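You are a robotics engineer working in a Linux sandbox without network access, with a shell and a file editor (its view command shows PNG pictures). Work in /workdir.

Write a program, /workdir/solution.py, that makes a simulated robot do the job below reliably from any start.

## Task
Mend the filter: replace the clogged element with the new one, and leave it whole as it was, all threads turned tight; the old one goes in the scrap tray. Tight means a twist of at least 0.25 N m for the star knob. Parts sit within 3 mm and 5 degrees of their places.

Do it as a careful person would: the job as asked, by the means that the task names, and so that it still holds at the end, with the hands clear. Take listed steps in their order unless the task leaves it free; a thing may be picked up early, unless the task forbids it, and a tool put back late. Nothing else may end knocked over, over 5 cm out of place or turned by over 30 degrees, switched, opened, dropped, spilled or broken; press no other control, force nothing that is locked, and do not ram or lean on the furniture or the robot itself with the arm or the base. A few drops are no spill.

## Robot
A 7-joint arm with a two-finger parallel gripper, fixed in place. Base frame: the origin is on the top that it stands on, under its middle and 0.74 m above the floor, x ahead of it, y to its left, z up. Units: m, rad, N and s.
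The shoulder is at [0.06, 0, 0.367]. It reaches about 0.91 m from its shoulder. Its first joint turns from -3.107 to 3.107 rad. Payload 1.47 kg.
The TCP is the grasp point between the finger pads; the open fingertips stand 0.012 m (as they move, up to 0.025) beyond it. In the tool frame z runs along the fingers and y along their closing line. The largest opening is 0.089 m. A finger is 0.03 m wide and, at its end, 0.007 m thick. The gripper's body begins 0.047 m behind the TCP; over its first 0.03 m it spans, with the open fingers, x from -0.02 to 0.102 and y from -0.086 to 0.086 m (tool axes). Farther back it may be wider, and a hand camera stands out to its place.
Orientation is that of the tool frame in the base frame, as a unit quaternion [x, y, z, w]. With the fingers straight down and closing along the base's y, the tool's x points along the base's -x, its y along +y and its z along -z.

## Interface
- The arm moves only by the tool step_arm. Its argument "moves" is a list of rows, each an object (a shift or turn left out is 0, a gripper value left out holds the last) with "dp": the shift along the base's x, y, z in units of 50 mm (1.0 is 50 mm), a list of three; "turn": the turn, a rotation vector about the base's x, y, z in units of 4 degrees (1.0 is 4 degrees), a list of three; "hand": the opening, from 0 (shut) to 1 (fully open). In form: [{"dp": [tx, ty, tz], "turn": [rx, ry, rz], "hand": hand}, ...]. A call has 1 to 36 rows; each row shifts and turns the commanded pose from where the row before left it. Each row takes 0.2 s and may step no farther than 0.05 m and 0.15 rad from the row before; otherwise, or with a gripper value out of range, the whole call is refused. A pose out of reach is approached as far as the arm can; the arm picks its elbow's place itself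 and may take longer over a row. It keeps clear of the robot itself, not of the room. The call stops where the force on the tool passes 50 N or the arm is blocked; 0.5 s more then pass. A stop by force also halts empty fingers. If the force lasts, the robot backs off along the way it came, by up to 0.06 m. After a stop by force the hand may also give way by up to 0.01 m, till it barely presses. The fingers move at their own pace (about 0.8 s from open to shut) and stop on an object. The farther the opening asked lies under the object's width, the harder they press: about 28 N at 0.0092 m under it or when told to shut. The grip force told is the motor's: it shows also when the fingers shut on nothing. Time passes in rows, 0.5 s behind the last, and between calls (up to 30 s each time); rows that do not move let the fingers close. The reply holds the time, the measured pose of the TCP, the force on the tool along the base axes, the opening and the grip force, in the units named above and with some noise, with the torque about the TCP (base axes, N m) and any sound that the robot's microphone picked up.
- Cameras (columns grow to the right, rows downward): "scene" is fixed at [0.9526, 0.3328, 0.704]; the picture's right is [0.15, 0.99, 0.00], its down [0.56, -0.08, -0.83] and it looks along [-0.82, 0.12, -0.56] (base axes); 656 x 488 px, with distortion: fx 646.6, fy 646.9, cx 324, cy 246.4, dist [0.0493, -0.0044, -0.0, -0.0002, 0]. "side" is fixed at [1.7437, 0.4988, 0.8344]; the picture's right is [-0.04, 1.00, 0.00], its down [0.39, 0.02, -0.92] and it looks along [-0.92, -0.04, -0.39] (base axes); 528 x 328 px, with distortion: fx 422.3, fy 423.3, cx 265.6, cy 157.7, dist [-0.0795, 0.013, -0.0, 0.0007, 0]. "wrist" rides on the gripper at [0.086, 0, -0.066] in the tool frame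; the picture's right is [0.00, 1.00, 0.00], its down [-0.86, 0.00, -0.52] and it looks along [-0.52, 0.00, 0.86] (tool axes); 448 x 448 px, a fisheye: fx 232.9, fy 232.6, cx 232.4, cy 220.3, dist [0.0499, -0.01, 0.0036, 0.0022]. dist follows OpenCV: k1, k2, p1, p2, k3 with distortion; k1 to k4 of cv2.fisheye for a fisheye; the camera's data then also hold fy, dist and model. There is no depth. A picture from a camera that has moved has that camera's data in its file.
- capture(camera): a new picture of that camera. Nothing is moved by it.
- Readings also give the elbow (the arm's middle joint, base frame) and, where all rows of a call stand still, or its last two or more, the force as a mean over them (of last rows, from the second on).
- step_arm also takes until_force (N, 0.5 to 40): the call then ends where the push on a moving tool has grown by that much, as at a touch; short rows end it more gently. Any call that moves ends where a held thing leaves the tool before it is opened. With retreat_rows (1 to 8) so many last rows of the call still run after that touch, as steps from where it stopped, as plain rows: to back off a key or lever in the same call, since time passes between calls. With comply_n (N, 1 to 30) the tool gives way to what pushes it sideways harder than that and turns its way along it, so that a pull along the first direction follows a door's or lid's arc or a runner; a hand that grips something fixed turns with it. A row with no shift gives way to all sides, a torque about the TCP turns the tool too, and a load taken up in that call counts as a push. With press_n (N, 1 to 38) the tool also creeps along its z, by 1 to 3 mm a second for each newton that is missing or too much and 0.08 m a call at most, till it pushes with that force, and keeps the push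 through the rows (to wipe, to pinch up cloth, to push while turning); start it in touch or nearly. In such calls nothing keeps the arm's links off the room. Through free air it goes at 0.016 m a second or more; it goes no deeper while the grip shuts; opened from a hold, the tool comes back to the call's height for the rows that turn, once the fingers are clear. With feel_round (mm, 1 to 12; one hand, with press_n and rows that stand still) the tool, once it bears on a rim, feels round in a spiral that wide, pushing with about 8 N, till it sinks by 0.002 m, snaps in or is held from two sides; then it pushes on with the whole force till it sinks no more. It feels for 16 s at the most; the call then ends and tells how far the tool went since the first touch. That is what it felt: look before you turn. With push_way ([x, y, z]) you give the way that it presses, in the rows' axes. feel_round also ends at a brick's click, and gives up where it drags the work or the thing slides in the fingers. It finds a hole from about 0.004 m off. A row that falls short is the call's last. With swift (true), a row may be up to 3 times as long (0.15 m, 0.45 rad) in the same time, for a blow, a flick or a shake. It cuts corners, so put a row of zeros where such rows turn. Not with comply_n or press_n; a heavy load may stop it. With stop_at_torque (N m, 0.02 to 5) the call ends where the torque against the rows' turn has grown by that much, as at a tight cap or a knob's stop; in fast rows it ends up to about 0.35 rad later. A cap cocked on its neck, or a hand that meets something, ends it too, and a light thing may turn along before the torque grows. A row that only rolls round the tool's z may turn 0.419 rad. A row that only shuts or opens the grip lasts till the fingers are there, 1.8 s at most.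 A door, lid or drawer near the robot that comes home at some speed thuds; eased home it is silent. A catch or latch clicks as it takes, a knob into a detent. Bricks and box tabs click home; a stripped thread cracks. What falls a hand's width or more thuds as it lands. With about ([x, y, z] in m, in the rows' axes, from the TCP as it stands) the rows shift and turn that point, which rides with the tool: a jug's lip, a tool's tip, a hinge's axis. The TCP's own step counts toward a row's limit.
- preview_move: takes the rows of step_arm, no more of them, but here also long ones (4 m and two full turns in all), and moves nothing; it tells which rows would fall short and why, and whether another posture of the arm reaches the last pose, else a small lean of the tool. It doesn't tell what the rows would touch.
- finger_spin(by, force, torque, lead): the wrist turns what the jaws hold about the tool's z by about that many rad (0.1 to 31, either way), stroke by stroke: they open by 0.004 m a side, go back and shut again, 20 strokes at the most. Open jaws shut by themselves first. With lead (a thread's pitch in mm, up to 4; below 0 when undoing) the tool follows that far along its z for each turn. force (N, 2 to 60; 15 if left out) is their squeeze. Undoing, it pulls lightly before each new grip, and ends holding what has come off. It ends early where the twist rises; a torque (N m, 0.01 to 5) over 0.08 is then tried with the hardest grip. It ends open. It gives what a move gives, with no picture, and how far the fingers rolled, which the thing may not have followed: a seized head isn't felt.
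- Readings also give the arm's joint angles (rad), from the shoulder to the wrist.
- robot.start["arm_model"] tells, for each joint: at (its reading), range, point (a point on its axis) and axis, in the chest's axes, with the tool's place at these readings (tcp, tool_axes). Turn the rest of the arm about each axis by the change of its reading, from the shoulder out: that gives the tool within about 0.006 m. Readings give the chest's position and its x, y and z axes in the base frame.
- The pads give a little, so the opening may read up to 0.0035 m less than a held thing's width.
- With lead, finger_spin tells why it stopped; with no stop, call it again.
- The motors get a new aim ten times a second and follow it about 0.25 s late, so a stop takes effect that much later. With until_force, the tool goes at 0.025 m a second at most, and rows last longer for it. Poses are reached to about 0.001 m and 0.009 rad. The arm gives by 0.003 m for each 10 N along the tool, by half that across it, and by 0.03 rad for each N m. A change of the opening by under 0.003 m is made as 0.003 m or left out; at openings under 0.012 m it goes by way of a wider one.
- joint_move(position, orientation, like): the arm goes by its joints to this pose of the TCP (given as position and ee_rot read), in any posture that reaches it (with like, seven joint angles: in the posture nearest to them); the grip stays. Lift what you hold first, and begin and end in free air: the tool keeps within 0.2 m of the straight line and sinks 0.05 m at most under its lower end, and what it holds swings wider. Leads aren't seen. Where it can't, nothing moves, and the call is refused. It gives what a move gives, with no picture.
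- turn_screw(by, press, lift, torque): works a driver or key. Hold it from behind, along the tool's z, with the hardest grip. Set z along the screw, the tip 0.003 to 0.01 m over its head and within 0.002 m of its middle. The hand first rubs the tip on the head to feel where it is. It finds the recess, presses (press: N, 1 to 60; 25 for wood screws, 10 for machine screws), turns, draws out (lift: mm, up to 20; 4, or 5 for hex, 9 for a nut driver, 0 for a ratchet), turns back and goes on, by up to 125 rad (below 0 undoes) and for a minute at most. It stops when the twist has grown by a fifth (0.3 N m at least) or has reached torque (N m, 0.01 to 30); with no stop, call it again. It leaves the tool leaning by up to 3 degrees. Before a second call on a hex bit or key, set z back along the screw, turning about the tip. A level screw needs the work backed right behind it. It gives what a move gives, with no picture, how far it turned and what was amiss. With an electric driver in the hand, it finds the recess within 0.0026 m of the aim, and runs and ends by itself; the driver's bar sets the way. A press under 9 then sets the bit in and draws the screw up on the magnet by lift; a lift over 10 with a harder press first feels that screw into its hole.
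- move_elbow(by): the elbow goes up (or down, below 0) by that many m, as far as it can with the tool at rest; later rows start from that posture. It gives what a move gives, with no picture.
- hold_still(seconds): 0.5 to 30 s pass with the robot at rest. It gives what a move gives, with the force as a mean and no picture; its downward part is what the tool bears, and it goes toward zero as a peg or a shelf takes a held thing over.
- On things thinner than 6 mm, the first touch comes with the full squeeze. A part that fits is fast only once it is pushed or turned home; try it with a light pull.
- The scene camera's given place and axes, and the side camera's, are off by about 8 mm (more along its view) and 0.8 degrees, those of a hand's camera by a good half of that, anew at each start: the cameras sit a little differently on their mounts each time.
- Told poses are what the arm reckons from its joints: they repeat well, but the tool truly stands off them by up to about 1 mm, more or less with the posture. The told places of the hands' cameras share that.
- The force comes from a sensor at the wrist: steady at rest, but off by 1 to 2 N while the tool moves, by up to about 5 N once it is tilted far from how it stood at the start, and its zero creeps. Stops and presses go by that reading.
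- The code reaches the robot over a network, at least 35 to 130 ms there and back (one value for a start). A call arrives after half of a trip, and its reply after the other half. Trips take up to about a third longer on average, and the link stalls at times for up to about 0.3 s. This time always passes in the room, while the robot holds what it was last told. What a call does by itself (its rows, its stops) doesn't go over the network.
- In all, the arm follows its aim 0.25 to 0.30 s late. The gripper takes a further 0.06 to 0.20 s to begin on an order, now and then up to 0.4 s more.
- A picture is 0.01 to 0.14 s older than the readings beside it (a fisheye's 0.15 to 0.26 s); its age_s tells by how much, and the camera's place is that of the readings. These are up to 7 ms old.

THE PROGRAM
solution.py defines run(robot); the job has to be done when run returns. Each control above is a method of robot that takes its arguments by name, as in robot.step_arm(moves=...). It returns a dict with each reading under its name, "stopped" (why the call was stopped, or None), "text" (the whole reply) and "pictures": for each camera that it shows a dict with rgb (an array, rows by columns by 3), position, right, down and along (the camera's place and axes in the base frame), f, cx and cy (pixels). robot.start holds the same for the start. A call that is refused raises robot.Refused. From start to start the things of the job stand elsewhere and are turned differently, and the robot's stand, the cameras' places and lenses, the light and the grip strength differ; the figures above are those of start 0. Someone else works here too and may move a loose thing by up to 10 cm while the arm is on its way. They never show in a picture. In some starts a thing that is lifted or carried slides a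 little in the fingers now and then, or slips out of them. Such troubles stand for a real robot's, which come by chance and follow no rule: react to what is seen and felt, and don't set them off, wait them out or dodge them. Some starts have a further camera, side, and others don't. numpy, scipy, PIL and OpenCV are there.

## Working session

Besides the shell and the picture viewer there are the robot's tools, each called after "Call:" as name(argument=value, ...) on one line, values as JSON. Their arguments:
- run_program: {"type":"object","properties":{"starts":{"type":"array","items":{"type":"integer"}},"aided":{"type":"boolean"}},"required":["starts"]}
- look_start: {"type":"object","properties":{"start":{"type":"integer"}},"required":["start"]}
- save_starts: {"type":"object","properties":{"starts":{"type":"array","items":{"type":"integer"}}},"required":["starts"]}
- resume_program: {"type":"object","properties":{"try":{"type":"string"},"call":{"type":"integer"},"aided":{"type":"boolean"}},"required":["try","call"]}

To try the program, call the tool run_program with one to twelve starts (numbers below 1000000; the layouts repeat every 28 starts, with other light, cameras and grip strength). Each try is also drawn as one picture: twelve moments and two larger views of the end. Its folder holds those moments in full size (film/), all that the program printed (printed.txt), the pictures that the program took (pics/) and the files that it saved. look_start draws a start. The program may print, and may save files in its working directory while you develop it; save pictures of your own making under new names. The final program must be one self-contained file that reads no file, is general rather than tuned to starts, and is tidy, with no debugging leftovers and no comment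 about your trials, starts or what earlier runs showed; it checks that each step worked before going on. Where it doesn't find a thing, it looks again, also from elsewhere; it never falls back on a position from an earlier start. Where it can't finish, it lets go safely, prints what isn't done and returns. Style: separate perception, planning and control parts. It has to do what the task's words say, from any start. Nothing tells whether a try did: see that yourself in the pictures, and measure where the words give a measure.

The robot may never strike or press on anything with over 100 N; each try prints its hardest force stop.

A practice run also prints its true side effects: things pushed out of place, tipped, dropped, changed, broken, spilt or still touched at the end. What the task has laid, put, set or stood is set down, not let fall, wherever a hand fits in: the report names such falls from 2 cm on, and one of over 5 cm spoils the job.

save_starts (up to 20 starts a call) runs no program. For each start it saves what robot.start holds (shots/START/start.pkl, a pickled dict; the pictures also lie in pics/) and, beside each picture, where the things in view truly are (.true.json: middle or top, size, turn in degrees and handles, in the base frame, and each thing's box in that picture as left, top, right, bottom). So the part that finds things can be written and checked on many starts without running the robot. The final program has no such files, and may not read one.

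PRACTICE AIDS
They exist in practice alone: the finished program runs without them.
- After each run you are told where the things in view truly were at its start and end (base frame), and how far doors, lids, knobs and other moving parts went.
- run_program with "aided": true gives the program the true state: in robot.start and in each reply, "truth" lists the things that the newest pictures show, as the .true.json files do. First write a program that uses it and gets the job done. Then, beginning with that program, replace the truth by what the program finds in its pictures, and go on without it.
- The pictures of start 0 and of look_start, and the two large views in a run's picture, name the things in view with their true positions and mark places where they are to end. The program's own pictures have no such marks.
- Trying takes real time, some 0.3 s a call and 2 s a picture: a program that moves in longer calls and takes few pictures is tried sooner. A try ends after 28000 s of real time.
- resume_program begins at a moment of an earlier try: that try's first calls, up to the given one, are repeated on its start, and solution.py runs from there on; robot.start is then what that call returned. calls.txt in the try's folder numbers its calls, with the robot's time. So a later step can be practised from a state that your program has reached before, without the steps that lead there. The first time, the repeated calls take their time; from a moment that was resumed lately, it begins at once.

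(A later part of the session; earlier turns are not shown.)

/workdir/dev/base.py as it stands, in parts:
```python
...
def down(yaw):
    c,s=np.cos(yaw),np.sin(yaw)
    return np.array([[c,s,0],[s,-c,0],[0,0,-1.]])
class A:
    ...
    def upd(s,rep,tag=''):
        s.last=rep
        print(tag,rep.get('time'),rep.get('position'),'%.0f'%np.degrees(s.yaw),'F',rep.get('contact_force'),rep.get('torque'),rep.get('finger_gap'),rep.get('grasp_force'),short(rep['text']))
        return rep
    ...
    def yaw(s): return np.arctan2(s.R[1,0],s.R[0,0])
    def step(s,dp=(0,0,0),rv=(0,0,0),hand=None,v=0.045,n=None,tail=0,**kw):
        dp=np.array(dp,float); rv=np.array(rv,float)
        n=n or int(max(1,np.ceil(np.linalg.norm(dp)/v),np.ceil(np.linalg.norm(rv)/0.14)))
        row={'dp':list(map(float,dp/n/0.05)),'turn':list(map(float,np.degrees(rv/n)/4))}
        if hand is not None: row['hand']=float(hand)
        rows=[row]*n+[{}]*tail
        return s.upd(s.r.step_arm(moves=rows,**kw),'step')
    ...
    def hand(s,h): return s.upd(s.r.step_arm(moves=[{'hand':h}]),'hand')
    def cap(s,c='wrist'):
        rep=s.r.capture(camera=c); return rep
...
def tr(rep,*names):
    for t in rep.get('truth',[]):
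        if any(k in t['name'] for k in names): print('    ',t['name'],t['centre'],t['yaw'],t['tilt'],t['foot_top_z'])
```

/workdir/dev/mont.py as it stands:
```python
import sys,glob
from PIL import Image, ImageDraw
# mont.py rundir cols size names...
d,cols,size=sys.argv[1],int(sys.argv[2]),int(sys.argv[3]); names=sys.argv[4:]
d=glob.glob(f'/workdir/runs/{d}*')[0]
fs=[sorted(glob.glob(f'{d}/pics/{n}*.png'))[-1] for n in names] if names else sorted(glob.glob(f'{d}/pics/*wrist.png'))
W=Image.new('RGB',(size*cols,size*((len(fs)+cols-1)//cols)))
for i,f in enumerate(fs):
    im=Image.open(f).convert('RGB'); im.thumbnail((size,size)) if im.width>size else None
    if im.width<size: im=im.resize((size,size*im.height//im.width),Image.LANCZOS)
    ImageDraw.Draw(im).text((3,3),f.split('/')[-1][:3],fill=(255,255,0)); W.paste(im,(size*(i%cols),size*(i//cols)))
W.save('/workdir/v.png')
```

```bash
cd /workdir; head -22 runs/008*/printed.txt
```

```text
jm 3.4 [-0.3  0.3 -0.5] [ 0.1 -2.  -0.9]
  hold 4.5 [-0.3  0.6 -0.2] [ 0.1 -2.   1.1]
  hold 5.5 [-0.3  0.6 -0.3] [ 0.1 -2.   1.1]
mv [ 0.1 -0.1  0. ] 0 n4 tail0 7.8 [0.3 0.6 0.4] [ 0.1 -2.   1.1]
  still 9.5 [0.3 0.6 0.4] [ 0.1 -2.   1.1]
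  still 10.3 [0.3 0.6 0.4] [ 0.1 -2.   1.1]
  still 11.1 [0.3 0.6 0.4] [ 0.1 -2.   1.1]
mv [-0.1  0.1  0. ] 0 n4 tail3 13.2 [-0.5  0.3 -0.2] [ 0.1 -2.   1.1]
  still 14.0 [-0.4  0.2 -0.2] [ 0.1 -2.   1.1]
  still 14.8 [-0.4  0.2 -0.2] [ 0.1 -2.   1.1]
mv [ 0.    0.   -0.06] 0 n2 tail2 16.3 [-0.1  0.1 -0.1] [ 0.1 -2.   1.1]
  still 17.1 [-0.1  0.1  0.1] [ 0.1 -2.   1.1]
  still 18.0 [-0.1  0.1  0.1] [ 0.1 -2.   1.1]
mv [0.001 0.    0.   ] 0 n1 tail0 18.9 [ 0.2  0.3 -0. ] [ 0.1 -2.   1.1]
  still 19.8 [ 0.1  0.3 -0.2] [ 0.1 -2.   1.1]
  still 20.6 [ 0.1  0.3 -0.1] [ 0.1 -2.   1.1]
mv [0.     0.0005 0.    ] 0 n1 tail0 21.4 [ 0.2 -0.2 -0.1] [ 0.1 -2.   1.1]
  still 22.3 [ 0.1 -0.2 -0.1] [ 0.1 -2.   1.1]
  still 23.1 [ 0.1 -0.2 -0.1] [ 0.1 -2.   1.1]
mv [0.   0.   0.04] 0 n10 tail0 25.8 [0.6 0.3 0.7] [ 0.1 -2.   1.1]
  still 26.6 [0.5 0.3 0.3] [ 0.1 -2.   1.1]
  still 27.4 [0.5 0.3 0.3] [ 0.1 -2.   1.1]
```

```bash
cd /workdir
cat dev/base.py > solution.py; cat >> solution.py <<'E'
class C(A):
    def __init__(s,r):
        A.__init__(s,r); s.cp=s.p; s.cR=s.R
    def to(s,p,yaw,v=0.045,tail=2,**k):
        R=down(yaw); dp=np.array(p)-s.cp; rv=Rot.from_matrix(R@s.cR.T).as_rotvec()
        rep=s.step(dp,rv,v=v,tail=tail,**k); s.cp=np.array(p,float); s.cR=R; return rep
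    def roll(s,ang,dz=0,w=0.4,tail=0,**k):
        n=int(np.ceil(abs(ang)/w))
        return s.upd(s.r.step_arm(moves=[{'dp':[0,0,dz/n/0.05],'turn':[0,0,np.degrees(ang/n)/4]}]*n+[{}]*tail,**k),'roll')
def survey(robot):
    a=C(robot); T={t['name']:t for t in robot.start['truth']}
    c=np.array(T['star knob']['centre']); az=np.arctan2(c[1],c[0]-0.06); log=[]
    def snap(cam='wrist'):
        r=a.cap(cam); log.append(dict(cam=cam,pic=r['pictures'][cam],truth=r['truth'],p=a.p,R=a.R,gap=a.last['finger_gap']))
    y=az-2.356; p=[c[0],c[1],0.34]
    a.upd(robot.joint_move(position=p,orientation=list(Rot.from_matrix(down(y)).as_quat()),like=[az,0.4,0,1.7,0,1.0,az-y])); a.cp=np.array(p); a.cR=down(y)
    for z,sg in ((0.34,1),(0.21,-1)):
        a.to([c[0],c[1],z],y); snap()
        for i in range(3):
            a.roll(sg*np.pi/2,tail=2); y+=sg*np.pi/2; a.cR=down(y); snap()
        if z>0.3: snap('scene')
    pickle.dump(dict(start=robot.start,log=log),open('log.pkl','wb'))
def run(robot):
    if robot.start['time']<1: return survey(robot)
    a=C(robot); a.upd(robot.hold_still(seconds=0.5)); 
    c=np.array([0.297,0.552]); az=np.arctan2(c[1],c[0]-.06)
    k=np.array([0.298,0.419]); y=np.radians(47+30)
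    a.upd(robot.joint_move(position=[k[0],k[1],0.2],orientation=list(Rot.from_matrix(down(y)).as_quat()),like=a.last['joint angles'])); a.cp=np.array([k[0],k[1],0.2]); a.cR=down(y)
    a.to([k[0],k[1],0.06],y,hand=0.7); a.cap(); a.to([k[0],k[1],0.024],y); a.hand(0); a.cap(); a.to([k[0],k[1],0.2],y)
    y+=2*np.pi/3
    a.to([c[0],c[1],0.19],y); tr(a.cap(),'knob')
    a.step((0,0,-0.03),v=0.003,until_force=4); tr(a.cap(),'knob')
    a.step((0,0,-0.001),tail=3)
    for i in range(9):
        for j in range(2): r=a.roll(-2*np.pi/3,dz=-0.00125/3,stop_at_torque=0.12)
        if r['stopped']: break
        tr(r,'knob'); a.hand(0.56); a.roll(4*np.pi/3); a.hand(0); tr(a.cap(),'knob')
E
```

```text
(no output)
```

Call:
resume_program(try="007_start0", call=170, aided=true)

```text
start 0: the program ran to its end; ended at 394 s after 21 calls; force stops 0; side effects: none; picture: runs/009_start0/film.png
truly, at the start (base frame, m): new element middle [0.394, 0.638, 0.04], turned 67.0 degrees; filter bowl middle [0.297, 0.552, 0.092], turned 45.0 degrees; star knob middle [0.297, 0.552, 0.156], turned 45.0 degrees; scrap tray top [0.127, 0.41, 0.004], turned 45.0 degrees
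truly, at the end (base frame, m): new element middle [0.297, 0.552, 0.08], turned 79.0 degrees; brass end cap middle [0.297, 0.552, 0.13], turned 56.0 degrees; filter bowl middle [0.217, 0.303, 0.052], turned 44.0 degrees; star knob middle [0.397, 0.432, 0.012], turned -133.0 degrees; clogged element middle [0.126, 0.411, 0.044], turned 46.0 degrees; scrap tray top [0.127, 0.41, 0.004], turned 45.0 degrees; scrap tray middle [0.127, 0.41, 0.018], turned 45.0 degrees; coolant filter leaflet middle [0.015, 0.674, 0.133], turned 27.0 degrees
 365.5 [0.2969, 0.5522, 0.2217] 67 F [0.3, 0.3, -0.4] [-0.04, 0.05, -0.02] 0.0 22.4 mean force: [0.31, 0.37, -0.36]
 367.0 [0.2983, 0.4189, 0.2] 77 F [-0.4, -0.2, 0.0] [0.03, -0.04, -0.01] 0.0 22.6 
step 368.9 [0.2979, 0.4193, 0.0601] 77 F [0.2, 0.1, -0.4] [-0.02, 0.03, -0.02] 0.0616 0.1 mean force: [0.32, 0.47, -0.64]
step 370.3 [0.2978, 0.4191, 0.024] 77 F [-0.2, 0.2, 0.0] [-0.02, -0.03, -0.01] 0.0616 0.0 mean force: [0.1, 0.47, -0.68]
hand 371.7 [0.2974, 0.4185, 0.0246] 77 F [-0.5, 0.4, 0.9] [-0.07, 0.05, -0.02] 0.0 22.5 mean force: [-0.28, 0.15, 1.07]
step 373.7 [0.2982, 0.419, 0.2001] 77 F [0.1, 0.4, 0.1] [-0.06, 0.01, -0.01] 0.0 22.5 mean force: [-0.19, 0.06, 0.5]
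step 377.8 [0.2969, 0.5525, 0.19] -163 F [0.2, 0.1, 0.0] [-0.01, 0.02, -0.01] 0.0 22.5 mean force: [0.09, 0.12, 0.07]
     star knob [0.397, 0.432, 0.012] -133.0 0 [0.0, 0.025]
step 379.9 [0.2972, 0.5532, 0.1768] -163 F [-0.2, -0.1, 1.2] [-0.09, 0.0, -0.01] 0.0 22.9 stopped in row 7: the force on the tool changed by as much as was asked; the commanded pose now lies on the row's line, as far along as the tool got
     star knob [0.397, 0.432, 0.012] -133.0 0 [0.0, 0.025]
step 381.5 [0.2973, 0.5533, 0.1768] -163 F [0.0, 0.4, 2.5] [-0.1, 0.01, -0.01] 0.0 22.7 mean force: [-0.12, 0.13, 2.29]
roll 383.4 [0.2977, 0.5528, 0.1768] 77 F [0.5, 1.0, 4.0] [-0.06, -0.04, -0.02] 0.0 22.3 
roll 385.2 [0.2975, 0.553, 0.1768] -43 F [0.8, -0.3, 5.3] [-0.09, -0.04, -0.03] 0.0 22.4 
     star knob [0.397, 0.432, 0.012] -133.0 0 [0.0, 0.025]
hand 387.5 [0.297, 0.5531, 0.1769] -44 F [0.1, 0.5, -0.3] [-0.09, 0.02, -0.01] 0.0492 0.0 mean force: [0.23, 0.54, 0.41]
roll 390.4 [0.2968, 0.5534, 0.1743] -163 F [0.3, -0.4, -0.1] [0.06, 0.04, -0.03] 0.0492 0.1 
hand 391.9 [0.297, 0.5514, 0.1744] -163 F [0.1, -2.4, 0.5] [-0.07, 0.01, 0.01] 0.0076 27.9 mean force: [-0.02, -1.0, 0.36]
     star knob [0.397, 0.432, 0.012] -133.0 0 [0.0, 0.025]
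roll 392.9 [0.2972, 0.5515, 0.1744] -165 F [0.5, 0.3, -0.2] [-0.12, -0.01, -0.16] 0.0076 27.8 stopped in row 2: the torque grew by the amount asked; the commanded pose is now the measured one
roll 393.8 [0.2972, 0.5515, 0.1743] -168 F [-0.1, -0.3, 0.0] [-0.09, -0.03, -0.16] 0.0076 27.8 stopped in row 2: the torque grew by the amount asked; the commanded pose is now the measured one
```

```bash
cd /workdir; cut -c1-170 runs/009*/printed.txt | head -42
```

```text
 365.5 [0.2969, 0.5522, 0.2217] 67 F [0.3, 0.3, -0.4] [-0.04, 0.05, -0.02] 0.0 22.4 mean force: [0.31, 0.37, -0.36]
 367.0 [0.2983, 0.4189, 0.2] 77 F [-0.4, -0.2, 0.0] [0.03, -0.04, -0.01] 0.0 22.6 
step 368.9 [0.2979, 0.4193, 0.0601] 77 F [0.2, 0.1, -0.4] [-0.02, 0.03, -0.02] 0.0616 0.1 mean force: [0.32, 0.47, -0.64]
step 370.3 [0.2978, 0.4191, 0.024] 77 F [-0.2, 0.2, 0.0] [-0.02, -0.03, -0.01] 0.0616 0.0 mean force: [0.1, 0.47, -0.68]
hand 371.7 [0.2974, 0.4185, 0.0246] 77 F [-0.5, 0.4, 0.9] [-0.07, 0.05, -0.02] 0.0 22.5 mean force: [-0.28, 0.15, 1.07]
step 373.7 [0.2982, 0.419, 0.2001] 77 F [0.1, 0.4, 0.1] [-0.06, 0.01, -0.01] 0.0 22.5 mean force: [-0.19, 0.06, 0.5]
step 377.8 [0.2969, 0.5525, 0.19] -163 F [0.2, 0.1, 0.0] [-0.01, 0.02, -0.01] 0.0 22.5 mean force: [0.09, 0.12, 0.07]
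     star knob [0.397, 0.432, 0.012] -133.0 0 [0.0, 0.025]
step 379.9 [0.2972, 0.5532, 0.1768] -163 F [-0.2, -0.1, 1.2] [-0.09, 0.0, -0.01] 0.0 22.9 stopped in row 7: the force on the tool changed by as much as was asked; the com
     star knob [0.397, 0.432, 0.012] -133.0 0 [0.0, 0.025]
step 381.5 [0.2973, 0.5533, 0.1768] -163 F [0.0, 0.4, 2.5] [-0.1, 0.01, -0.01] 0.0 22.7 mean force: [-0.12, 0.13, 2.29]
roll 383.4 [0.2977, 0.5528, 0.1768] 77 F [0.5, 1.0, 4.0] [-0.06, -0.04, -0.02] 0.0 22.3 
roll 385.2 [0.2975, 0.553, 0.1768] -43 F [0.8, -0.3, 5.3] [-0.09, -0.04, -0.03] 0.0 22.4 
     star knob [0.397, 0.432, 0.012] -133.0 0 [0.0, 0.025]
hand 387.5 [0.297, 0.5531, 0.1769] -44 F [0.1, 0.5, -0.3] [-0.09, 0.02, -0.01] 0.0492 0.0 mean force: [0.23, 0.54, 0.41]
roll 390.4 [0.2968, 0.5534, 0.1743] -163 F [0.3, -0.4, -0.1] [0.06, 0.04, -0.03] 0.0492 0.1 
hand 391.9 [0.297, 0.5514, 0.1744] -163 F [0.1, -2.4, 0.5] [-0.07, 0.01, 0.01] 0.0076 27.9 mean force: [-0.02, -1.0, 0.36]
     star knob [0.397, 0.432, 0.012] -133.0 0 [0.0, 0.025]
roll 392.9 [0.2972, 0.5515, 0.1744] -165 F [0.5, 0.3, -0.2] [-0.12, -0.01, -0.16] 0.0076 27.8 stopped in row 2: the torque grew by the amount asked; the commanded pose is
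roll 393.8 [0.2972, 0.5515, 0.1743] -168 F [-0.1, -0.3, 0.0] [-0.09, -0.03, -0.16] 0.0076 27.8 stopped in row 2: the torque grew by the amount asked; the commanded pose i
```

Call:
run_program(starts=[4,6,11,13,15,16,22,24,36,42], aided=true)

```text
start 4: the program ran to its end; ended at 16 s after 18 calls; force stops 0; side effects: none; picture: runs/010_start4/film.png
truly, at the start (base frame, m): new element middle [0.31, -0.637, 0.04], turned -56.0 degrees; filter bowl middle [0.23, -0.6, 0.092], turned -90.0 degrees; star knob middle [0.23, -0.6, 0.156], turned -90.0 degrees; scrap tray top [0.25, -0.38, 0.004], turned -90.0 degrees; scrap tray middle [0.25, -0.38, 0.018], turned -90.0 degrees
truly, at the end (base frame, m): new element middle [0.31, -0.637, 0.04], turned -56.0 degrees; filter bowl middle [0.23, -0.6, 0.092], turned -90.0 degrees; star knob middle [0.23, -0.6, 0.156], turned -90.0 degrees; scrap tray top [0.25, -0.38, 0.004], turned -90.0 degrees; coolant filter leaflet middle [0.471, -0.7, 0.133], turned -95.0 degrees; scrap tray middle [0.25, -0.38, 0.018], turned -90.0 degrees
 1.5 [0.2302, -0.6002, 0.3401] 151 F [-0.2, -0.3, 0.0] [0.03, -0.04, 0.0] 0.0887 0.0 
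step 2.7 [0.2301, -0.5997, 0.3402] 151 F [-0.5, -0.2, -0.1] [0.05, -0.07, 0.0] 0.0887 0.1 mean force: [-0.39, -0.2, -0.16]
roll 4.6 [0.23, -0.6001, 0.3403] -119 F [0.1, -0.4, -0.1] [0.05, 0.01, 0.01] 0.0887 0.0 mean force: [0.05, -0.04, -0.1]
roll 6.4 [0.2297, -0.6001, 0.3398] -29 F [-0.1, -0.1, -0.4] [0.02, -0.02, -0.01] 0.0887 0.0 mean force: [-0.16, 0.09, -0.21]
roll 8.3 [0.2305, -0.5999, 0.34] 61 F [-0.1, -0.1, -0.4] [0.02, -0.03, 0.0] 0.0887 0.0 mean force: [-0.21, -0.13, -0.16]
step 10.0 [0.2302, -0.5996, 0.2096] 61 F [-0.1, -0.4, 0.0] [0.06, -0.02, 0.01] 0.0887 0.0 mean force: [-0.04, -0.66, -0.26]
roll 11.8 [0.2299, -0.5996, 0.21] -29 F [0.0, 0.0, -0.1] [0.01, 0.0, 0.0] 0.0887 0.1 mean force: [-0.02, -0.05, -0.14]
roll 13.7 [0.2302, -0.5997, 0.2107] -119 F [-0.2, -0.1, 0.0] [0.02, -0.03, 0.0] 0.0887 0.1 mean force: [-0.09, -0.13, 0.05]
roll 15.5 [0.2299, -0.6, 0.2097] 151 F [0.1, 0.1, -0.1] [-0.01, 0.01, 0.0] 0.0887 0.1 mean force: [0.16, 0.05, 0.04]

start 6: the program ran to its end; ended at 20 s after 18 calls; force stops 0; side effects: none; picture: runs/010_start6/film.png
truly, at the start (base frame, m): new element middle [0.192, 0.39, 0.04], turned 25.0 degrees; filter bowl middle [0.226, 0.481, 0.092], turned 45.0 degrees; star knob middle [0.226, 0.481, 0.156], turned 45.0 degrees; scrap tray top [0.057, 0.339, 0.004], turned 45.0 degrees; scrap tray middle [0.057, 0.339, 0.018], turned 45.0 degrees; coolant filter leaflet middle [0.003, 0.714, 0.133], turned 39.0 degrees
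truly, at the end (base frame, m): new element middle [0.192, 0.39, 0.04], turned 25.0 degrees; filter bowl middle [0.226, 0.481, 0.092], turned 45.0 degrees; star knob middle [0.226, 0.481, 0.156], turned 45.0 degrees; scrap tray top [0.057, 0.339, 0.004], turned 45.0 degrees; scrap tray middle [0.057, 0.339, 0.018], turned 45.0 degrees; coolant filter leaflet middle [0.003, 0.714, 0.133], turned 39.0 degrees
 5.1 [0.2267, 0.4815, 0.3402] -64 F [0.0, -0.4, 0.1] [0.05, 0.0, 0.0] 0.0888 0.0 
step 6.4 [0.2258, 0.4811, 0.3401] -64 F [0.0, -0.3, -0.1] [0.03, 0.0, 0.0] 0.0888 0.0 mean force: [-0.05, -0.27, -0.13]
roll 8.4 [0.2258, 0.4812, 0.3398] 26 F [0.0, 0.1, 0.0] [-0.01, 0.0, -0.01] 0.0888 0.1 mean force: [0.1, 0.12, -0.14]
roll 10.4 [0.2258, 0.481, 0.3399] 116 F [0.1, -0.1, 0.0] [0.0, 0.02, 0.0] 0.0888 0.0 mean force: [-0.08, 0.08, -0.03]
roll 12.3 [0.2259, 0.4809, 0.34] -154 F [-0.2, -0.4, 0.4] [0.05, -0.02, 0.01] 0.0888 0.1 mean force: [-0.15, -0.12, 0.15]
step 14.3 [0.2259, 0.4808, 0.2099] -154 F [-0.2, 0.1, 0.0] [-0.03, -0.03, 0.0] 0.0888 0.0 mean force: [0.11, 0.44, -0.41]
roll 16.3 [0.2264, 0.4808, 0.2097] 116 F [0.0, 0.1, -0.1] [-0.01, 0.0, 0.01] 0.0888 0.0 mean force: [0.04, 0.22, -0.04]
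roll 18.3 [0.2258, 0.4808, 0.2099] 26 F [-0.2, -0.1, -0.3] [0.0, -0.03, 0.0] 0.0888 0.0 mean force: [-0.06, -0.06, -0.28]
roll 20.3 [0.2261, 0.4809, 0.2099] -64 F [-0.2, 0.1, 0.0] [-0.02, -0.02, 0.0] 0.0888 0.0 mean force: [-0.16, 0.0, -0.1]

start 11: the program ran to its end; ended at 20 s after 18 calls; force stops 0; side effects: none; picture: runs/010_start11/film.png
truly, at the start (base frame, m): new element middle [0.262, 0.316, 0.04], turned 114.0 degrees; filter bowl middle [0.23, 0.45, 0.092], turned -90.0 degrees; star knob middle [0.23, 0.45, 0.156], turned -90.0 degrees; scrap tray top [0.25, 0.67, 0.004], turned -90.0 degrees
truly, at the end (base frame, m): new element middle [0.262, 0.316, 0.04], turned 114.0 degrees; filter bowl middle [0.23, 0.45, 0.092], turned -90.0 degrees; star knob middle [0.23, 0.45, 0.156], turned -90.0 degrees; scrap tray top [0.25, 0.67, 0.004], turned -90.0 degrees; coolant filter leaflet middle [0.472, 0.56, 0.133], turned -88.0 degrees; scrap tray middle [0.25, 0.67, 0.018], turned -90.0 degrees
 6.1 [0.2302, 0.4499, 0.3393] -66 F [0.0, -0.6, -0.4] [0.09, 0.0, 0.0] 0.0889 0.0 
step 7.3 [0.2303, 0.4498, 0.3395] -66 F [0.0, -0.4, -0.2] [0.06, 0.0, 0.0] 0.0889 0.1 mean force: [-0.04, -0.5, -0.37]
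roll 9.2 [0.2299, 0.45, 0.3404] 24 F [0.1, -0.5, 0.1] [0.08, 0.01, 0.0] 0.0889 0.1 mean force: [-0.01, -0.47, -0.08]
roll 11.0 [0.2296, 0.4499, 0.34] 114 F [0.1, -0.3, -0.1] [0.04, 0.01, 0.0] 0.0889 0.1 mean force: [0.1, -0.53, -0.12]
roll 12.8 [0.2299, 0.45, 0.3398] -156 F [0.2, -0.3, 0.1] [0.04, 0.03, 0.0] 0.0889 0.0 mean force: [0.16, -0.22, 0.01]
step 14.6 [0.2301, 0.4497, 0.21] -156 F [0.0, -0.2, 0.0] [0.04, -0.01, 0.0] 0.0889 0.1 mean force: [0.26, -0.05, -0.49]
roll 16.4 [0.2304, 0.4497, 0.2097] 114 F [0.1, -0.5, 0.2] [0.07, 0.01, 0.0] 0.0889 0.1 mean force: [0.03, -0.42, 0.09]
roll 18.3 [0.23, 0.4503, 0.2103] 24 F [-0.1, -0.5, 0.1] [0.07, -0.01, 0.0] 0.0889 0.0 mean force: [0.23, -0.62, -0.12]
roll 20.1 [0.23, 0.4504, 0.2104] -66 F [0.3, -0.3, 0.2] [0.05, 0.04, 0.0] 0.0889 0.0 mean force: [0.11, -0.42, 0.03]

start 13: the program ran to its end; ended at 19 s after 18 calls; force stops 0; side effects: none; picture: runs/010_start13/film.png
truly, at the start (base frame, m): new element middle [0.049, 0.653, 0.04], turned -52.0 degrees; filter bowl middle [0.127, 0.509, 0.092], turned -135.0 degrees; star knob middle [0.127, 0.509, 0.156], turned -135.0 degrees; scrap tray top [0.297, 0.65, 0.004], turned -135.0 degrees
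truly, at the end (base frame, m): new element middle [0.049, 0.653, 0.04], turned -52.0 degrees; filter bowl middle [0.127, 0.509, 0.092], turned -135.0 degrees; star knob middle [0.127, 0.509, 0.156], turned -135.0 degrees; scrap tray top [0.297, 0.65, 0.004], turned -135.0 degrees; coolant filter leaflet middle [0.386, 0.409, 0.133], turned -142.0 degrees; scrap tray middle [0.297, 0.65, 0.018], turned -135.0 degrees
 4.2 [0.1276, 0.509, 0.3399] -52 F [0.0, 0.2, -0.2] [-0.03, -0.01, 0.0] 0.0887 0.0 
step 5.4 [0.1272, 0.5091, 0.3398] -52 F [-0.1, 0.2, -0.2] [-0.03, -0.01, 0.0] 0.0887 0.0 mean force: [-0.08, 0.17, -0.2]
roll 7.3 [0.1266, 0.5094, 0.3395] 37 F [-0.3, 0.1, -0.2] [-0.02, -0.04, 0.0] 0.0887 0.1 mean force: [-0.21, 0.35, -0.07]
roll 9.3 [0.1267, 0.5094, 0.3397] 128 F [-0.3, 0.0, -0.1] [0.02, -0.04, -0.01] 0.0887 0.0 mean force: [-0.16, -0.04, -0.18]
roll 11.2 [0.1267, 0.5092, 0.3397] -142 F [-0.2, -0.1, 0.1] [0.04, -0.04, -0.01] 0.0887 0.0 mean force: [-0.19, -0.12, 0.04]
step 13.0 [0.1271, 0.5085, 0.2102] -143 F [-0.2, 0.0, -0.2] [0.0, -0.02, 0.0] 0.0887 0.0 mean force: [-0.13, 0.32, -0.6]
roll 14.9 [0.1269, 0.509, 0.2097] 128 F [-0.1, 0.0, -0.1] [0.0, -0.02, 0.0] 0.0887 0.1 mean force: [-0.17, 0.03, -0.17]
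roll 16.8 [0.127, 0.5093, 0.2106] 37 F [-0.3, 0.0, -0.3] [0.01, -0.05, 0.0] 0.0887 0.1 mean force: [-0.17, 0.05, 0.01]
roll 18.7 [0.1273, 0.5089, 0.2101] -53 F [0.0, 0.1, 0.1] [-0.01, 0.0, 0.0] 0.0887 0.0 mean force: [-0.13, 0.18, 0.05]

start 15: the program ran to its end; ended at 18 s after 18 calls; force stops 0; side effects: none; picture: runs/010_start15/film.png
truly, at the start (base frame, m): new element middle [0.119, -0.455, 0.04], turned -152.0 degrees; filter bowl middle [0.23, -0.6, 0.092], turned -90.0 degrees; star knob middle [0.23, -0.6, 0.156], turned -90.0 degrees; scrap tray top [0.25, -0.38, 0.004], turned -90.0 degrees
truly, at the end (base frame, m): new element middle [0.119, -0.455, 0.04], turned -152.0 degrees; filter bowl middle [0.23, -0.6, 0.092], turned -90.0 degrees; star knob middle [0.23, -0.6, 0.156], turned -90.0 degrees; scrap tray top [0.25, -0.38, 0.004], turned -90.0 degrees; scrap tray middle [0.25, -0.38, 0.018], turned -90.0 degrees; coolant filter leaflet middle [0.57, -0.572, 0.133], turned -78.0 degrees
 2.1 [0.2303, -0.6004, 0.3398] 151 F [0.1, -0.1, -0.2] [0.02, 0.01, 0.0] 0.0888 0.1 
step 3.4 [0.23, -0.6005, 0.3399] 151 F [0.1, 0.0, -0.3] [0.01, 0.01, 0.01] 0.0888 0.0 mean force: [0.07, -0.04, -0.29]
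roll 5.4 [0.2297, -0.6002, 0.3398] -119 F [0.2, -0.2, -0.1] [0.04, 0.03, 0.0] 0.0888 0.0 mean force: [-0.04, -0.19, -0.15]
roll 7.5 [0.2298, -0.6, 0.3395] -29 F [0.0, -0.1, -0.2] [0.02, 0.0, 0.01] 0.0888 0.1 mean force: [0.05, -0.07, -0.16]
roll 9.5 [0.2298, -0.6002, 0.3399] 61 F [-0.1, -0.2, 0.0] [0.04, -0.01, 0.01] 0.0888 0.0 mean force: [-0.09, -0.26, 0.0]
step 11.4 [0.2302, -0.5999, 0.2101] 61 F [0.0, -0.5, -0.3] [0.08, -0.01, 0.0] 0.0888 0.1 mean force: [0.03, -0.69, -0.65]
roll 13.4 [0.2299, -0.6006, 0.21] -29 F [0.2, -0.3, 0.0] [0.06, 0.03, 0.0] 0.0888 0.1 mean force: [0.12, -0.37, -0.05]
roll 15.4 [0.2299, -0.5994, 0.2099] -119 F [0.1, -0.4, -0.1] [0.07, 0.01, 0.01] 0.0888 0.0 mean force: [0.1, -0.35, -0.21]
roll 17.5 [0.2302, -0.5996, 0.2098] 151 F [-0.1, -0.2, 0.1] [0.04, -0.02, 0.01] 0.0888 0.0 mean force: [-0.09, -0.23, -0.02]

start 16: the program ran to its end; ended at 15 s after 18 calls; force stops 0; side effects: none; picture: runs/010_start16/film.png
truly, at the start (base frame, m): new element middle [0.308, -0.161, 0.04], turned -175.0 degrees; filter bowl middle [0.509, -0.269, 0.092], turned 135.0 degrees; star knob middle [0.509, -0.269, 0.156], turned 135.0 degrees; scrap tray top [0.651, -0.438, 0.004], turned 135.0 degrees; coolant filter leaflet middle [0.319, -0.399, 0.133], turned 137.0 degrees
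truly, at the end (base frame, m): new element middle [0.308, -0.161, 0.04], turned -175.0 degrees; filter bowl middle [0.509, -0.269, 0.092], turned 135.0 degrees; star knob middle [0.509, -0.269, 0.156], turned 135.0 degrees; scrap tray top [0.651, -0.438, 0.004], turned 135.0 degrees; coolant filter leaflet middle [0.319, -0.399, 0.133], turned 137.0 degrees; scrap tray middle [0.651, -0.438, 0.018], turned 135.0 degrees
 1.6 [0.5093, -0.2683, 0.3393] -166 F [-0.1, 0.1, 0.0] [0.01, -0.04, 0.0] 0.0888 0.1 
step 2.7 [0.5091, -0.2693, 0.3406] -166 F [-0.2, 0.1, 0.2] [-0.01, -0.03, 0.0] 0.0888 0.1 mean force: [-0.32, -0.03, 0.08]
roll 4.6 [0.5091, -0.2693, 0.3404] -76 F [-0.3, 0.0, -0.1] [0.01, -0.06, 0.0] 0.0888 0.0 mean force: [0.0, -0.08, 0.0]
roll 6.4 [0.5092, -0.2683, 0.3397] 14 F [-0.3, -0.2, 0.0] [0.03, -0.04, 0.0] 0.0888 0.1 mean force: [-0.18, -0.23, 0.05]
roll 8.2 [0.5086, -0.2695, 0.3402] 104 F [0.1, 0.1, -0.3] [-0.02, 0.01, 0.0] 0.0888 0.1 mean force: [-0.09, 0.15, -0.06]
step 9.9 [0.5086, -0.269, 0.2097] 104 F [-0.4, -0.1, -0.2] [0.03, -0.05, 0.01] 0.0888 0.0 mean force: [0.1, -0.36, -0.36]
roll 11.7 [0.5087, -0.2692, 0.2098] 14 F [-0.4, -0.1, 0.0] [0.03, -0.06, 0.0] 0.0888 0.0 mean force: [-0.27, -0.33, -0.09]
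roll 13.5 [0.5086, -0.2689, 0.2102] -76 F [0.0, -0.3, 0.1] [0.04, 0.0, 0.0] 0.0888 0.0 mean force: [-0.39, -0.07, -0.06]
roll 15.3 [0.5091, -0.2687, 0.2101] -166 F [-0.1, -0.3, -0.1] [0.04, -0.02, 0.0] 0.0888 0.0 mean force: [-0.28, -0.17, 0.03]

start 22: the program ran to its end; ended at 21 s after 18 calls; force stops 0; side effects: none; picture: runs/010_start22/film.png
truly, at the start (base frame, m): new element middle [0.327, 0.272, 0.04], turned 56.0 degrees; filter bowl middle [0.23, 0.55, 0.092], turned -90.0 degrees; star knob middle [0.23, 0.55, 0.156], turned -90.0 degrees; scrap tray top [0.25, 0.77, 0.004], turned -90.0 degrees
truly, at the end (base frame, m): new element middle [0.327, 0.272, 0.04], turned 56.0 degrees; filter bowl middle [0.23, 0.55, 0.092], turned -90.0 degrees; star knob middle [0.23, 0.55, 0.156], turned -90.0 degrees; scrap tray top [0.25, 0.77, 0.004], turned -90.0 degrees; scrap tray middle [0.25, 0.77, 0.018], turned -90.0 degrees; coolant filter leaflet middle [0.576, 0.587, 0.133], turned -101.0 degrees
 6.1 [0.2298, 0.5505, 0.3402] -62 F [0.4, -0.2, 0.0] [0.04, 0.05, 0.0] 0.0889 0.1 
step 7.3 [0.2299, 0.5503, 0.3401] -62 F [0.1, 0.0, -0.3] [0.0, 0.02, 0.0] 0.0889 0.0 mean force: [0.17, -0.16, -0.12]
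roll 9.2 [0.2299, 0.55, 0.34] 28 F [-0.2, -0.2, 0.0] [0.04, -0.03, 0.0] 0.0889 0.0 mean force: [-0.13, -0.12, 0.01]
roll 11.1 [0.23, 0.5505, 0.3398] 118 F [-0.2, -0.4, 0.0] [0.07, -0.03, 0.0] 0.0889 0.0 mean force: [-0.14, -0.15, -0.15]
roll 13.0 [0.2302, 0.5497, 0.34] -152 F [-0.1, -0.3, -0.1] [0.06, -0.01, 0.0] 0.0889 0.0 mean force: [-0.18, -0.22, -0.09]
step 14.8 [0.2302, 0.5501, 0.21] -152 F [-0.2, 0.2, -0.2] [-0.02, -0.03, 0.0] 0.0889 0.0 mean force: [-0.23, 0.23, -0.65]
roll 16.7 [0.2297, 0.5497, 0.2104] 118 F [-0.1, -0.1, -0.2] [0.02, -0.02, -0.01] 0.0889 0.1 mean force: [-0.01, 0.02, -0.12]
roll 18.6 [0.2301, 0.5499, 0.2103] 28 F [-0.4, -0.1, 0.1] [0.02, -0.05, 0.0] 0.0889 0.0 mean force: [-0.05, -0.08, 0.0]
roll 20.5 [0.2301, 0.5499, 0.2106] -62 F [-0.5, -0.1, 0.0] [0.03, -0.07, 0.0] 0.0889 0.0 mean force: [-0.46, -0.19, 0.03]

start 24: the program ran to its end; ended at 18 s after 18 calls; force stops 0; side effects: none; picture: runs/010_start24/film.png
truly, at the start (base frame, m): new element middle [0.736, -0.413, 0.04], turned -78.0 degrees; filter bowl middle [0.552, -0.226, 0.092], turned -45.0 degrees; star knob middle [0.552, -0.226, 0.156], turned -45.0 degrees; scrap tray top [0.41, -0.057, 0.004], turned -45.0 degrees; scrap tray middle [0.41, -0.057, 0.018], turned -45.0 degrees
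truly, at the end (base frame, m): new element middle [0.736, -0.413, 0.04], turned -78.0 degrees; filter bowl middle [0.552, -0.226, 0.092], turned -45.0 degrees; star knob middle [0.552, -0.226, 0.156], turned -45.0 degrees; scrap tray top [0.41, -0.057, 0.004], turned -45.0 degrees; scrap tray middle [0.41, -0.057, 0.018], turned -45.0 degrees; coolant filter leaflet middle [0.847, -0.104, 0.133], turned -34.0 degrees
 2.2 [0.5523, -0.2257, 0.3402] -160 F [0.0, 0.2, 0.0] [-0.03, 0.01, 0.0] 0.0889 0.0 
step 3.5 [0.5521, -0.2257, 0.3401] -160 F [0.0, -0.1, -0.1] [0.01, 0.0, 0.01] 0.0889 0.0 mean force: [0.0, -0.05, 0.05]
roll 5.6 [0.5522, -0.2257, 0.3398] -69 F [0.1, -0.1, 0.1] [0.02, 0.02, 0.0] 0.0889 0.0 mean force: [0.05, -0.08, 0.03]
roll 7.7 [0.5521, -0.2257, 0.3398] 21 F [-0.1, 0.0, -0.1] [0.0, -0.02, 0.0] 0.0889 0.0 mean force: [-0.01, 0.02, -0.05]
roll 9.7 [0.5518, -0.226, 0.3399] 110 F [0.1, 0.1, 0.0] [-0.02, 0.01, 0.01] 0.0889 0.1 mean force: [-0.05, 0.1, 0.1]
step 11.7 [0.5515, -0.2256, 0.21] 110 F [0.2, -0.1, 0.4] [0.03, 0.02, 0.0] 0.0889 0.0 mean force: [0.38, -0.36, -0.36]
roll 13.7 [0.5516, -0.2262, 0.2101] 20 F [-0.1, 0.2, 0.3] [-0.03, -0.01, 0.0] 0.0889 0.0 mean force: [0.02, 0.0, 0.12]
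roll 15.8 [0.5521, -0.2256, 0.2096] -70 F [-0.2, 0.0, 0.1] [0.01, -0.02, 0.0] 0.0889 0.0 mean force: [-0.13, -0.02, 0.03]
roll 17.8 [0.5523, -0.2261, 0.2099] -160 F [0.0, -0.2, 0.3] [0.03, -0.01, 0.0] 0.0889 0.1 mean force: [-0.03, -0.07, 0.17]

start 36: the program ran to its end; ended at 20 s after 18 calls; force stops 0; side effects: none; picture: runs/010_start36/film.png
truly, at the start (base frame, m): new element middle [0.604, 0.392, 0.04], turned 20.0 degrees; filter bowl middle [0.438, 0.41, 0.092], turned 45.0 degrees; star knob middle [0.438, 0.41, 0.156], turned 45.0 degrees; scrap tray top [0.269, 0.269, 0.004], turned 45.0 degrees; scrap tray middle [0.269, 0.269, 0.018], turned 45.0 degrees; coolant filter leaflet middle [0.171, 0.511, 0.133], turned 53.0 degrees
truly, at the end (base frame, m): new element middle [0.604, 0.392, 0.04], turned 20.0 degrees; filter bowl middle [0.438, 0.41, 0.092], turned 45.0 degrees; star knob middle [0.438, 0.41, 0.156], turned 45.0 degrees; scrap tray top [0.269, 0.269, 0.004], turned 45.0 degrees; scrap tray middle [0.269, 0.269, 0.018], turned 45.0 degrees; coolant filter leaflet middle [0.171, 0.511, 0.133], turned 53.0 degrees
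 6.0 [0.438, 0.4104, 0.3405] -88 F [-0.2, -0.1, -0.3] [0.02, -0.04, -0.01] 0.0889 0.2 
step 7.2 [0.438, 0.4102, 0.3404] -88 F [0.0, -0.1, -0.4] [0.01, 0.0, -0.01] 0.0889 0.0 mean force: [-0.09, 0.0, -0.35]
roll 9.1 [0.4382, 0.4099, 0.3401] 2 F [-0.1, -0.1, -0.2] [0.01, -0.02, 0.0] 0.0889 0.1 mean force: [-0.28, 0.14, -0.38]
roll 11.0 [0.4378, 0.4098, 0.3404] 92 F [0.0, -0.1, -0.4] [0.01, 0.0, -0.01] 0.0889 0.0 mean force: [-0.23, 0.1, -0.18]
roll 12.9 [0.4382, 0.4098, 0.3401] -178 F [-0.2, -0.1, -0.2] [0.01, -0.02, -0.01] 0.0889 0.1 mean force: [-0.25, 0.03, -0.09]
step 14.7 [0.438, 0.4101, 0.2098] -178 F [0.0, 0.0, -0.2] [0.0, 0.01, -0.01] 0.0889 0.1 mean force: [0.18, 0.23, -0.66]
roll 16.6 [0.438, 0.4094, 0.2102] 92 F [-0.2, 0.1, 0.0] [-0.01, -0.04, -0.01] 0.0889 0.0 mean force: [0.09, 0.22, -0.13]
roll 18.5 [0.4384, 0.4102, 0.2096] 2 F [-0.3, 0.4, 0.0] [-0.06, -0.04, -0.01] 0.0889 0.1 mean force: [-0.21, 0.03, -0.18]
roll 20.4 [0.4381, 0.4098, 0.21] -87 F [-0.1, -0.3, -0.3] [0.05, -0.02, 0.0] 0.0889 0.1 mean force: [-0.2, -0.21, -0.28]

start 42: the program ran to its end; ended at 21 s after 18 calls; force stops 0; side effects: none; picture: runs/010_start42/film.png
truly, at the start (base frame, m): new element middle [0.148, 0.671, 0.04], turned -166.0 degrees; filter bowl middle [0.27, 0.55, 0.092], turned 90.0 degrees; star knob middle [0.27, 0.55, 0.156], turned 90.0 degrees; scrap tray top [0.25, 0.33, 0.004], turned 90.0 degrees; scrap tray middle [0.25, 0.33, 0.018], turned 90.0 degrees; coolant filter leaflet middle [-0.095, 0.558, 0.133], turned 95.0 degrees
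truly, at the end (base frame, m): new element middle [0.148, 0.671, 0.04], turned -166.0 degrees; filter bowl middle [0.27, 0.55, 0.092], turned 90.0 degrees; star knob middle [0.27, 0.55, 0.156], turned 90.0 degrees; scrap tray top [0.25, 0.33, 0.004], turned 90.0 degrees; scrap tray middle [0.25, 0.33, 0.018], turned 90.0 degrees; coolant filter leaflet middle [-0.095, 0.558, 0.133], turned 95.0 degrees
 5.5 [0.2695, 0.5503, 0.3392] -66 F [0.2, 0.2, 0.0] [-0.03, 0.02, 0.0] 0.0887 0.0 
step 6.8 [0.2695, 0.5502, 0.3394] -66 F [0.3, 0.2, 0.0] [-0.03, 0.05, 0.0] 0.0887 0.1 mean force: [0.17, 0.17, 0.02]
roll 8.8 [0.2703, 0.55, 0.3395] 24 F [0.5, 0.3, -0.1] [-0.04, 0.07, -0.01] 0.0887 0.2 mean force: [0.4, 0.09, -0.12]
roll 10.8 [0.2698, 0.5502, 0.34] 114 F [0.2, -0.2, -0.1] [0.02, 0.03, 0.0] 0.0887 0.0 mean force: [0.08, -0.12, -0.01]
roll 12.8 [0.2703, 0.5501, 0.34] -156 F [0.1, 0.0, 0.0] [0.0, 0.01, -0.01] 0.0887 0.1 mean force: [0.09, -0.03, 0.06]
step 14.9 [0.2703, 0.55, 0.21] -156 F [-0.2, 0.1, -0.3] [-0.01, -0.02, -0.01] 0.0887 0.0 mean force: [0.28, 0.22, -0.57]
roll 17.0 [0.2703, 0.5499, 0.2102] 114 F [0.0, 0.1, 0.0] [-0.01, 0.01, -0.01] 0.0887 0.1 mean force: [0.21, 0.31, 0.04]
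roll 18.9 [0.2706, 0.55, 0.2099] 24 F [0.1, -0.1, 0.0] [0.02, 0.03, -0.01] 0.0887 0.1 mean force: [0.18, -0.07, -0.1]
roll 20.9 [0.2701, 0.5502, 0.2097] -66 F [0.4, -0.4, 0.2] [0.07, 0.06, 0.0] 0.0887 0.2 mean force: [0.27, -0.33, -0.14]
```

```bash
cd /workdir; ls runs; ls runs/*/log.pkl
```

```text
003_start0
004_start0
005_start0
006_start0
007_start0
008_start3
009_start0
010_start11
010_start13
010_start15
010_start16
010_start22
010_start24
010_start36
010_start4
010_start42
010_start6
runs/010_start11/log.pkl
runs/010_start13/log.pkl
runs/010_start15/log.pkl
runs/010_start16/log.pkl
runs/010_start22/log.pkl
runs/010_start24/log.pkl
runs/010_start36/log.pkl
runs/010_start4/log.pkl
runs/010_start42/log.pkl
runs/010_start6/log.pkl
```

```bash
cd /workdir
cat > dev/t1.py <<'E'
import pickle,glob,numpy as np,cv2
def project(pic,P):
    Rm=np.array([pic['right'],pic['down'],pic['along']]); c=(P-pic['position'])@Rm.T; k=pic['dist']
    if pic['model']=='fisheye':
        r=np.hypot(c[...,0],c[...,1]); t=np.arctan2(r,c[...,2]); t2=t*t
        s=t*(1+t2*(k[0]+t2*(k[1]+t2*(k[2]+t2*k[3]))))/np.maximum(r,1e-9); x,y=c[...,0]*s,c[...,1]*s
    else:
        x,y=c[...,0]/np.maximum(c[...,2],1e-3),c[...,1]/np.maximum(c[...,2],1e-3); r2=x*x+y*y; s=1+r2*(k[0]+r2*k[1]); s=np.where(r2<1,s,10);x,y=x*s,y*s
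    return np.stack([pic['cx']+pic['f']*x,pic['cy']+pic['fy']*y],-1)
if __name__=='__main__':
  rows=[]
  for st in (4,6,13,16,42,36):
    D=pickle.load(open(f'runs/010_start{st}/log.pkl','rb')); L=D['log']; c=L[0]['p']
    g=np.arange(-0.45,0.45,0.003); X,Y=np.meshgrid(g+c[0],-g+c[1]); P=np.stack([X,Y,0*X],-1)
    row=[]
    for l in L[:5]:
        uv=project(l['pic'],P).astype(np.float32); im=cv2.remap(l['pic']['rgb'],uv[...,0],uv[...,1],cv2.INTER_LINEAR)
        cv2.circle(im,(int((0.06-c[0]+.45)/.003),int((c[1]+.45)/.003)),5,(0,255,0),-1); row.append(im)
    rows.append(np.hstack(row))
  cv2.imwrite('v.png',np.vstack(rows[:4])[...,::-1])
E
python3 dev/t1.py
```

```text
(no output)
```

View /workdir/v.png

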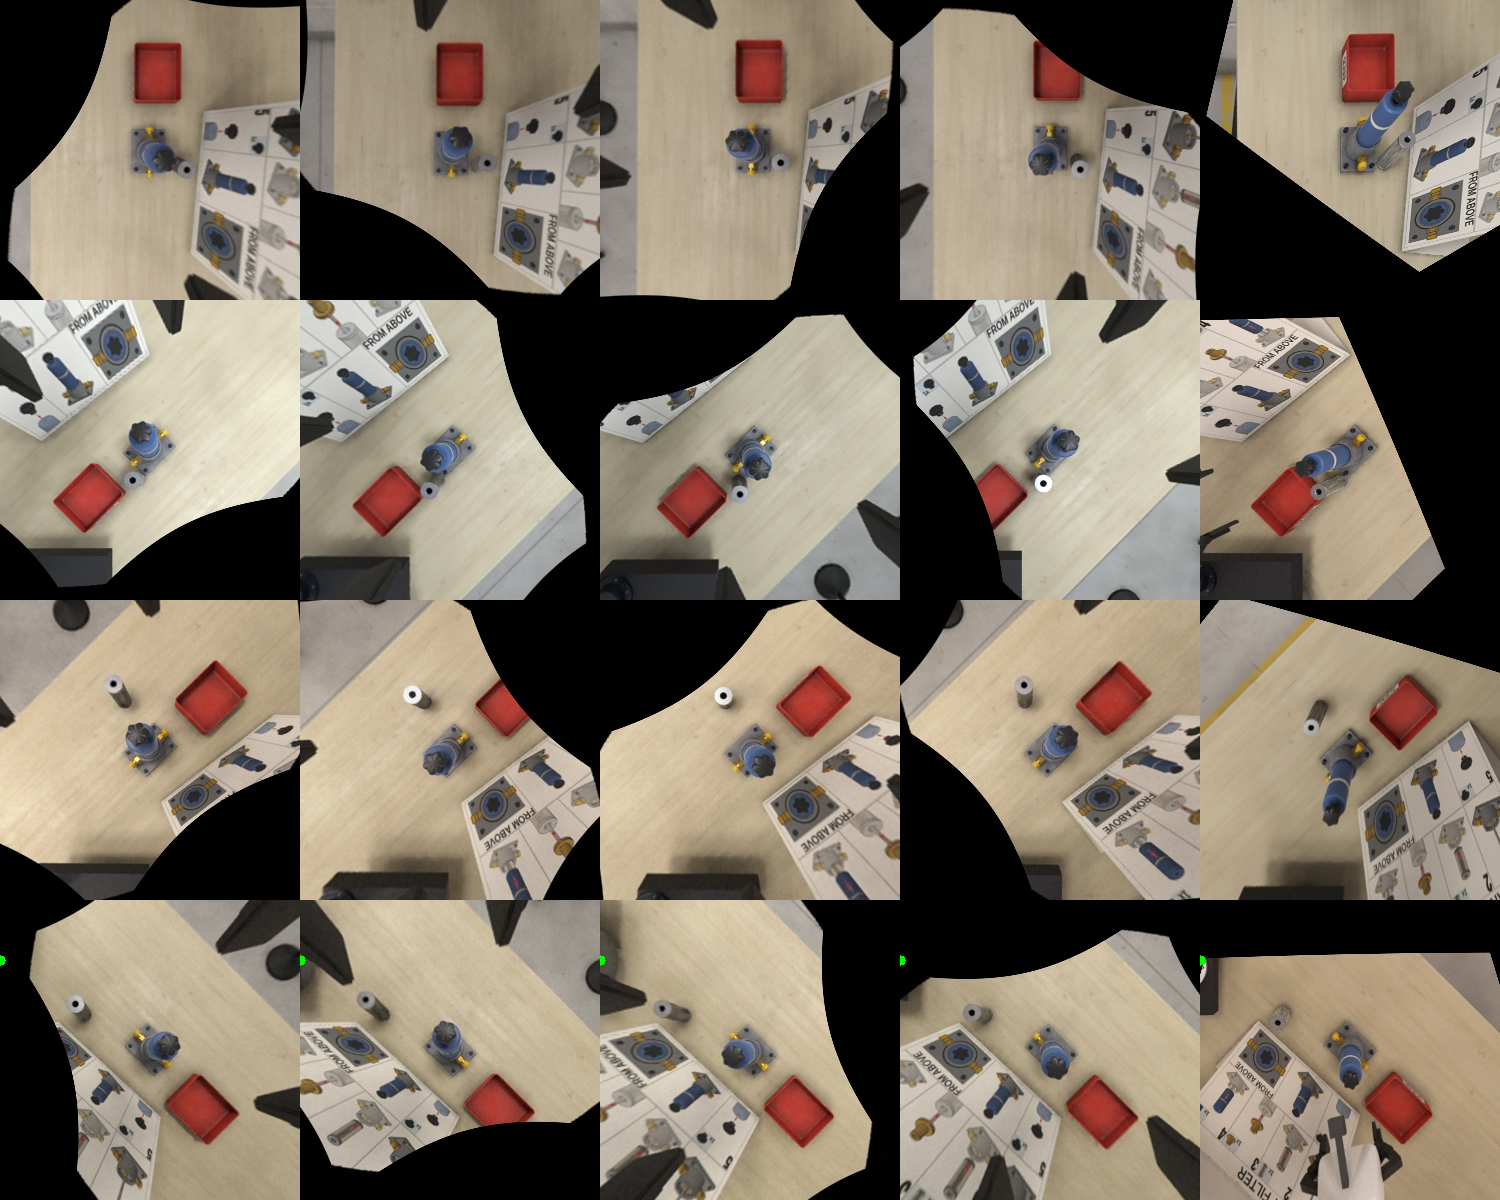

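```bash
cd /workdir; cat > dev/t2.py <<'E'
import pickle,glob,numpy as np,cv2
def crop(f,x,y,w,s=400):
    im=cv2.imread(glob.glob(f)[0]); return cv2.resize(im[y-w//2:y+w//2,x-w//2:x+w//2],(s,s),interpolation=cv2.INTER_CUBIC)
A=[crop('runs/005*/pics/034_wrist.png',236,295,130),crop('runs/005*/pics/039_wrist.png',235,214,80),crop('runs/006*/pics/087_wrist.png',236,217,80),crop('runs/006*/pics/079_wrist.png',236,275,110)]
B=[crop('runs/006*/pics/118_wrist.png',238,230,130),crop('runs/006*/pics/124_wrist.png',236,275,170),crop('runs/005*/pics/049_wrist.png',236,280,180),crop('runs/006*/pics/112_scene.png',440,400,170)]
cv2.imwrite('v.png',np.vstack([np.hstack(A),np.hstack(B)]))
E
python3 dev/t2.py
```

```text
(no output)
```

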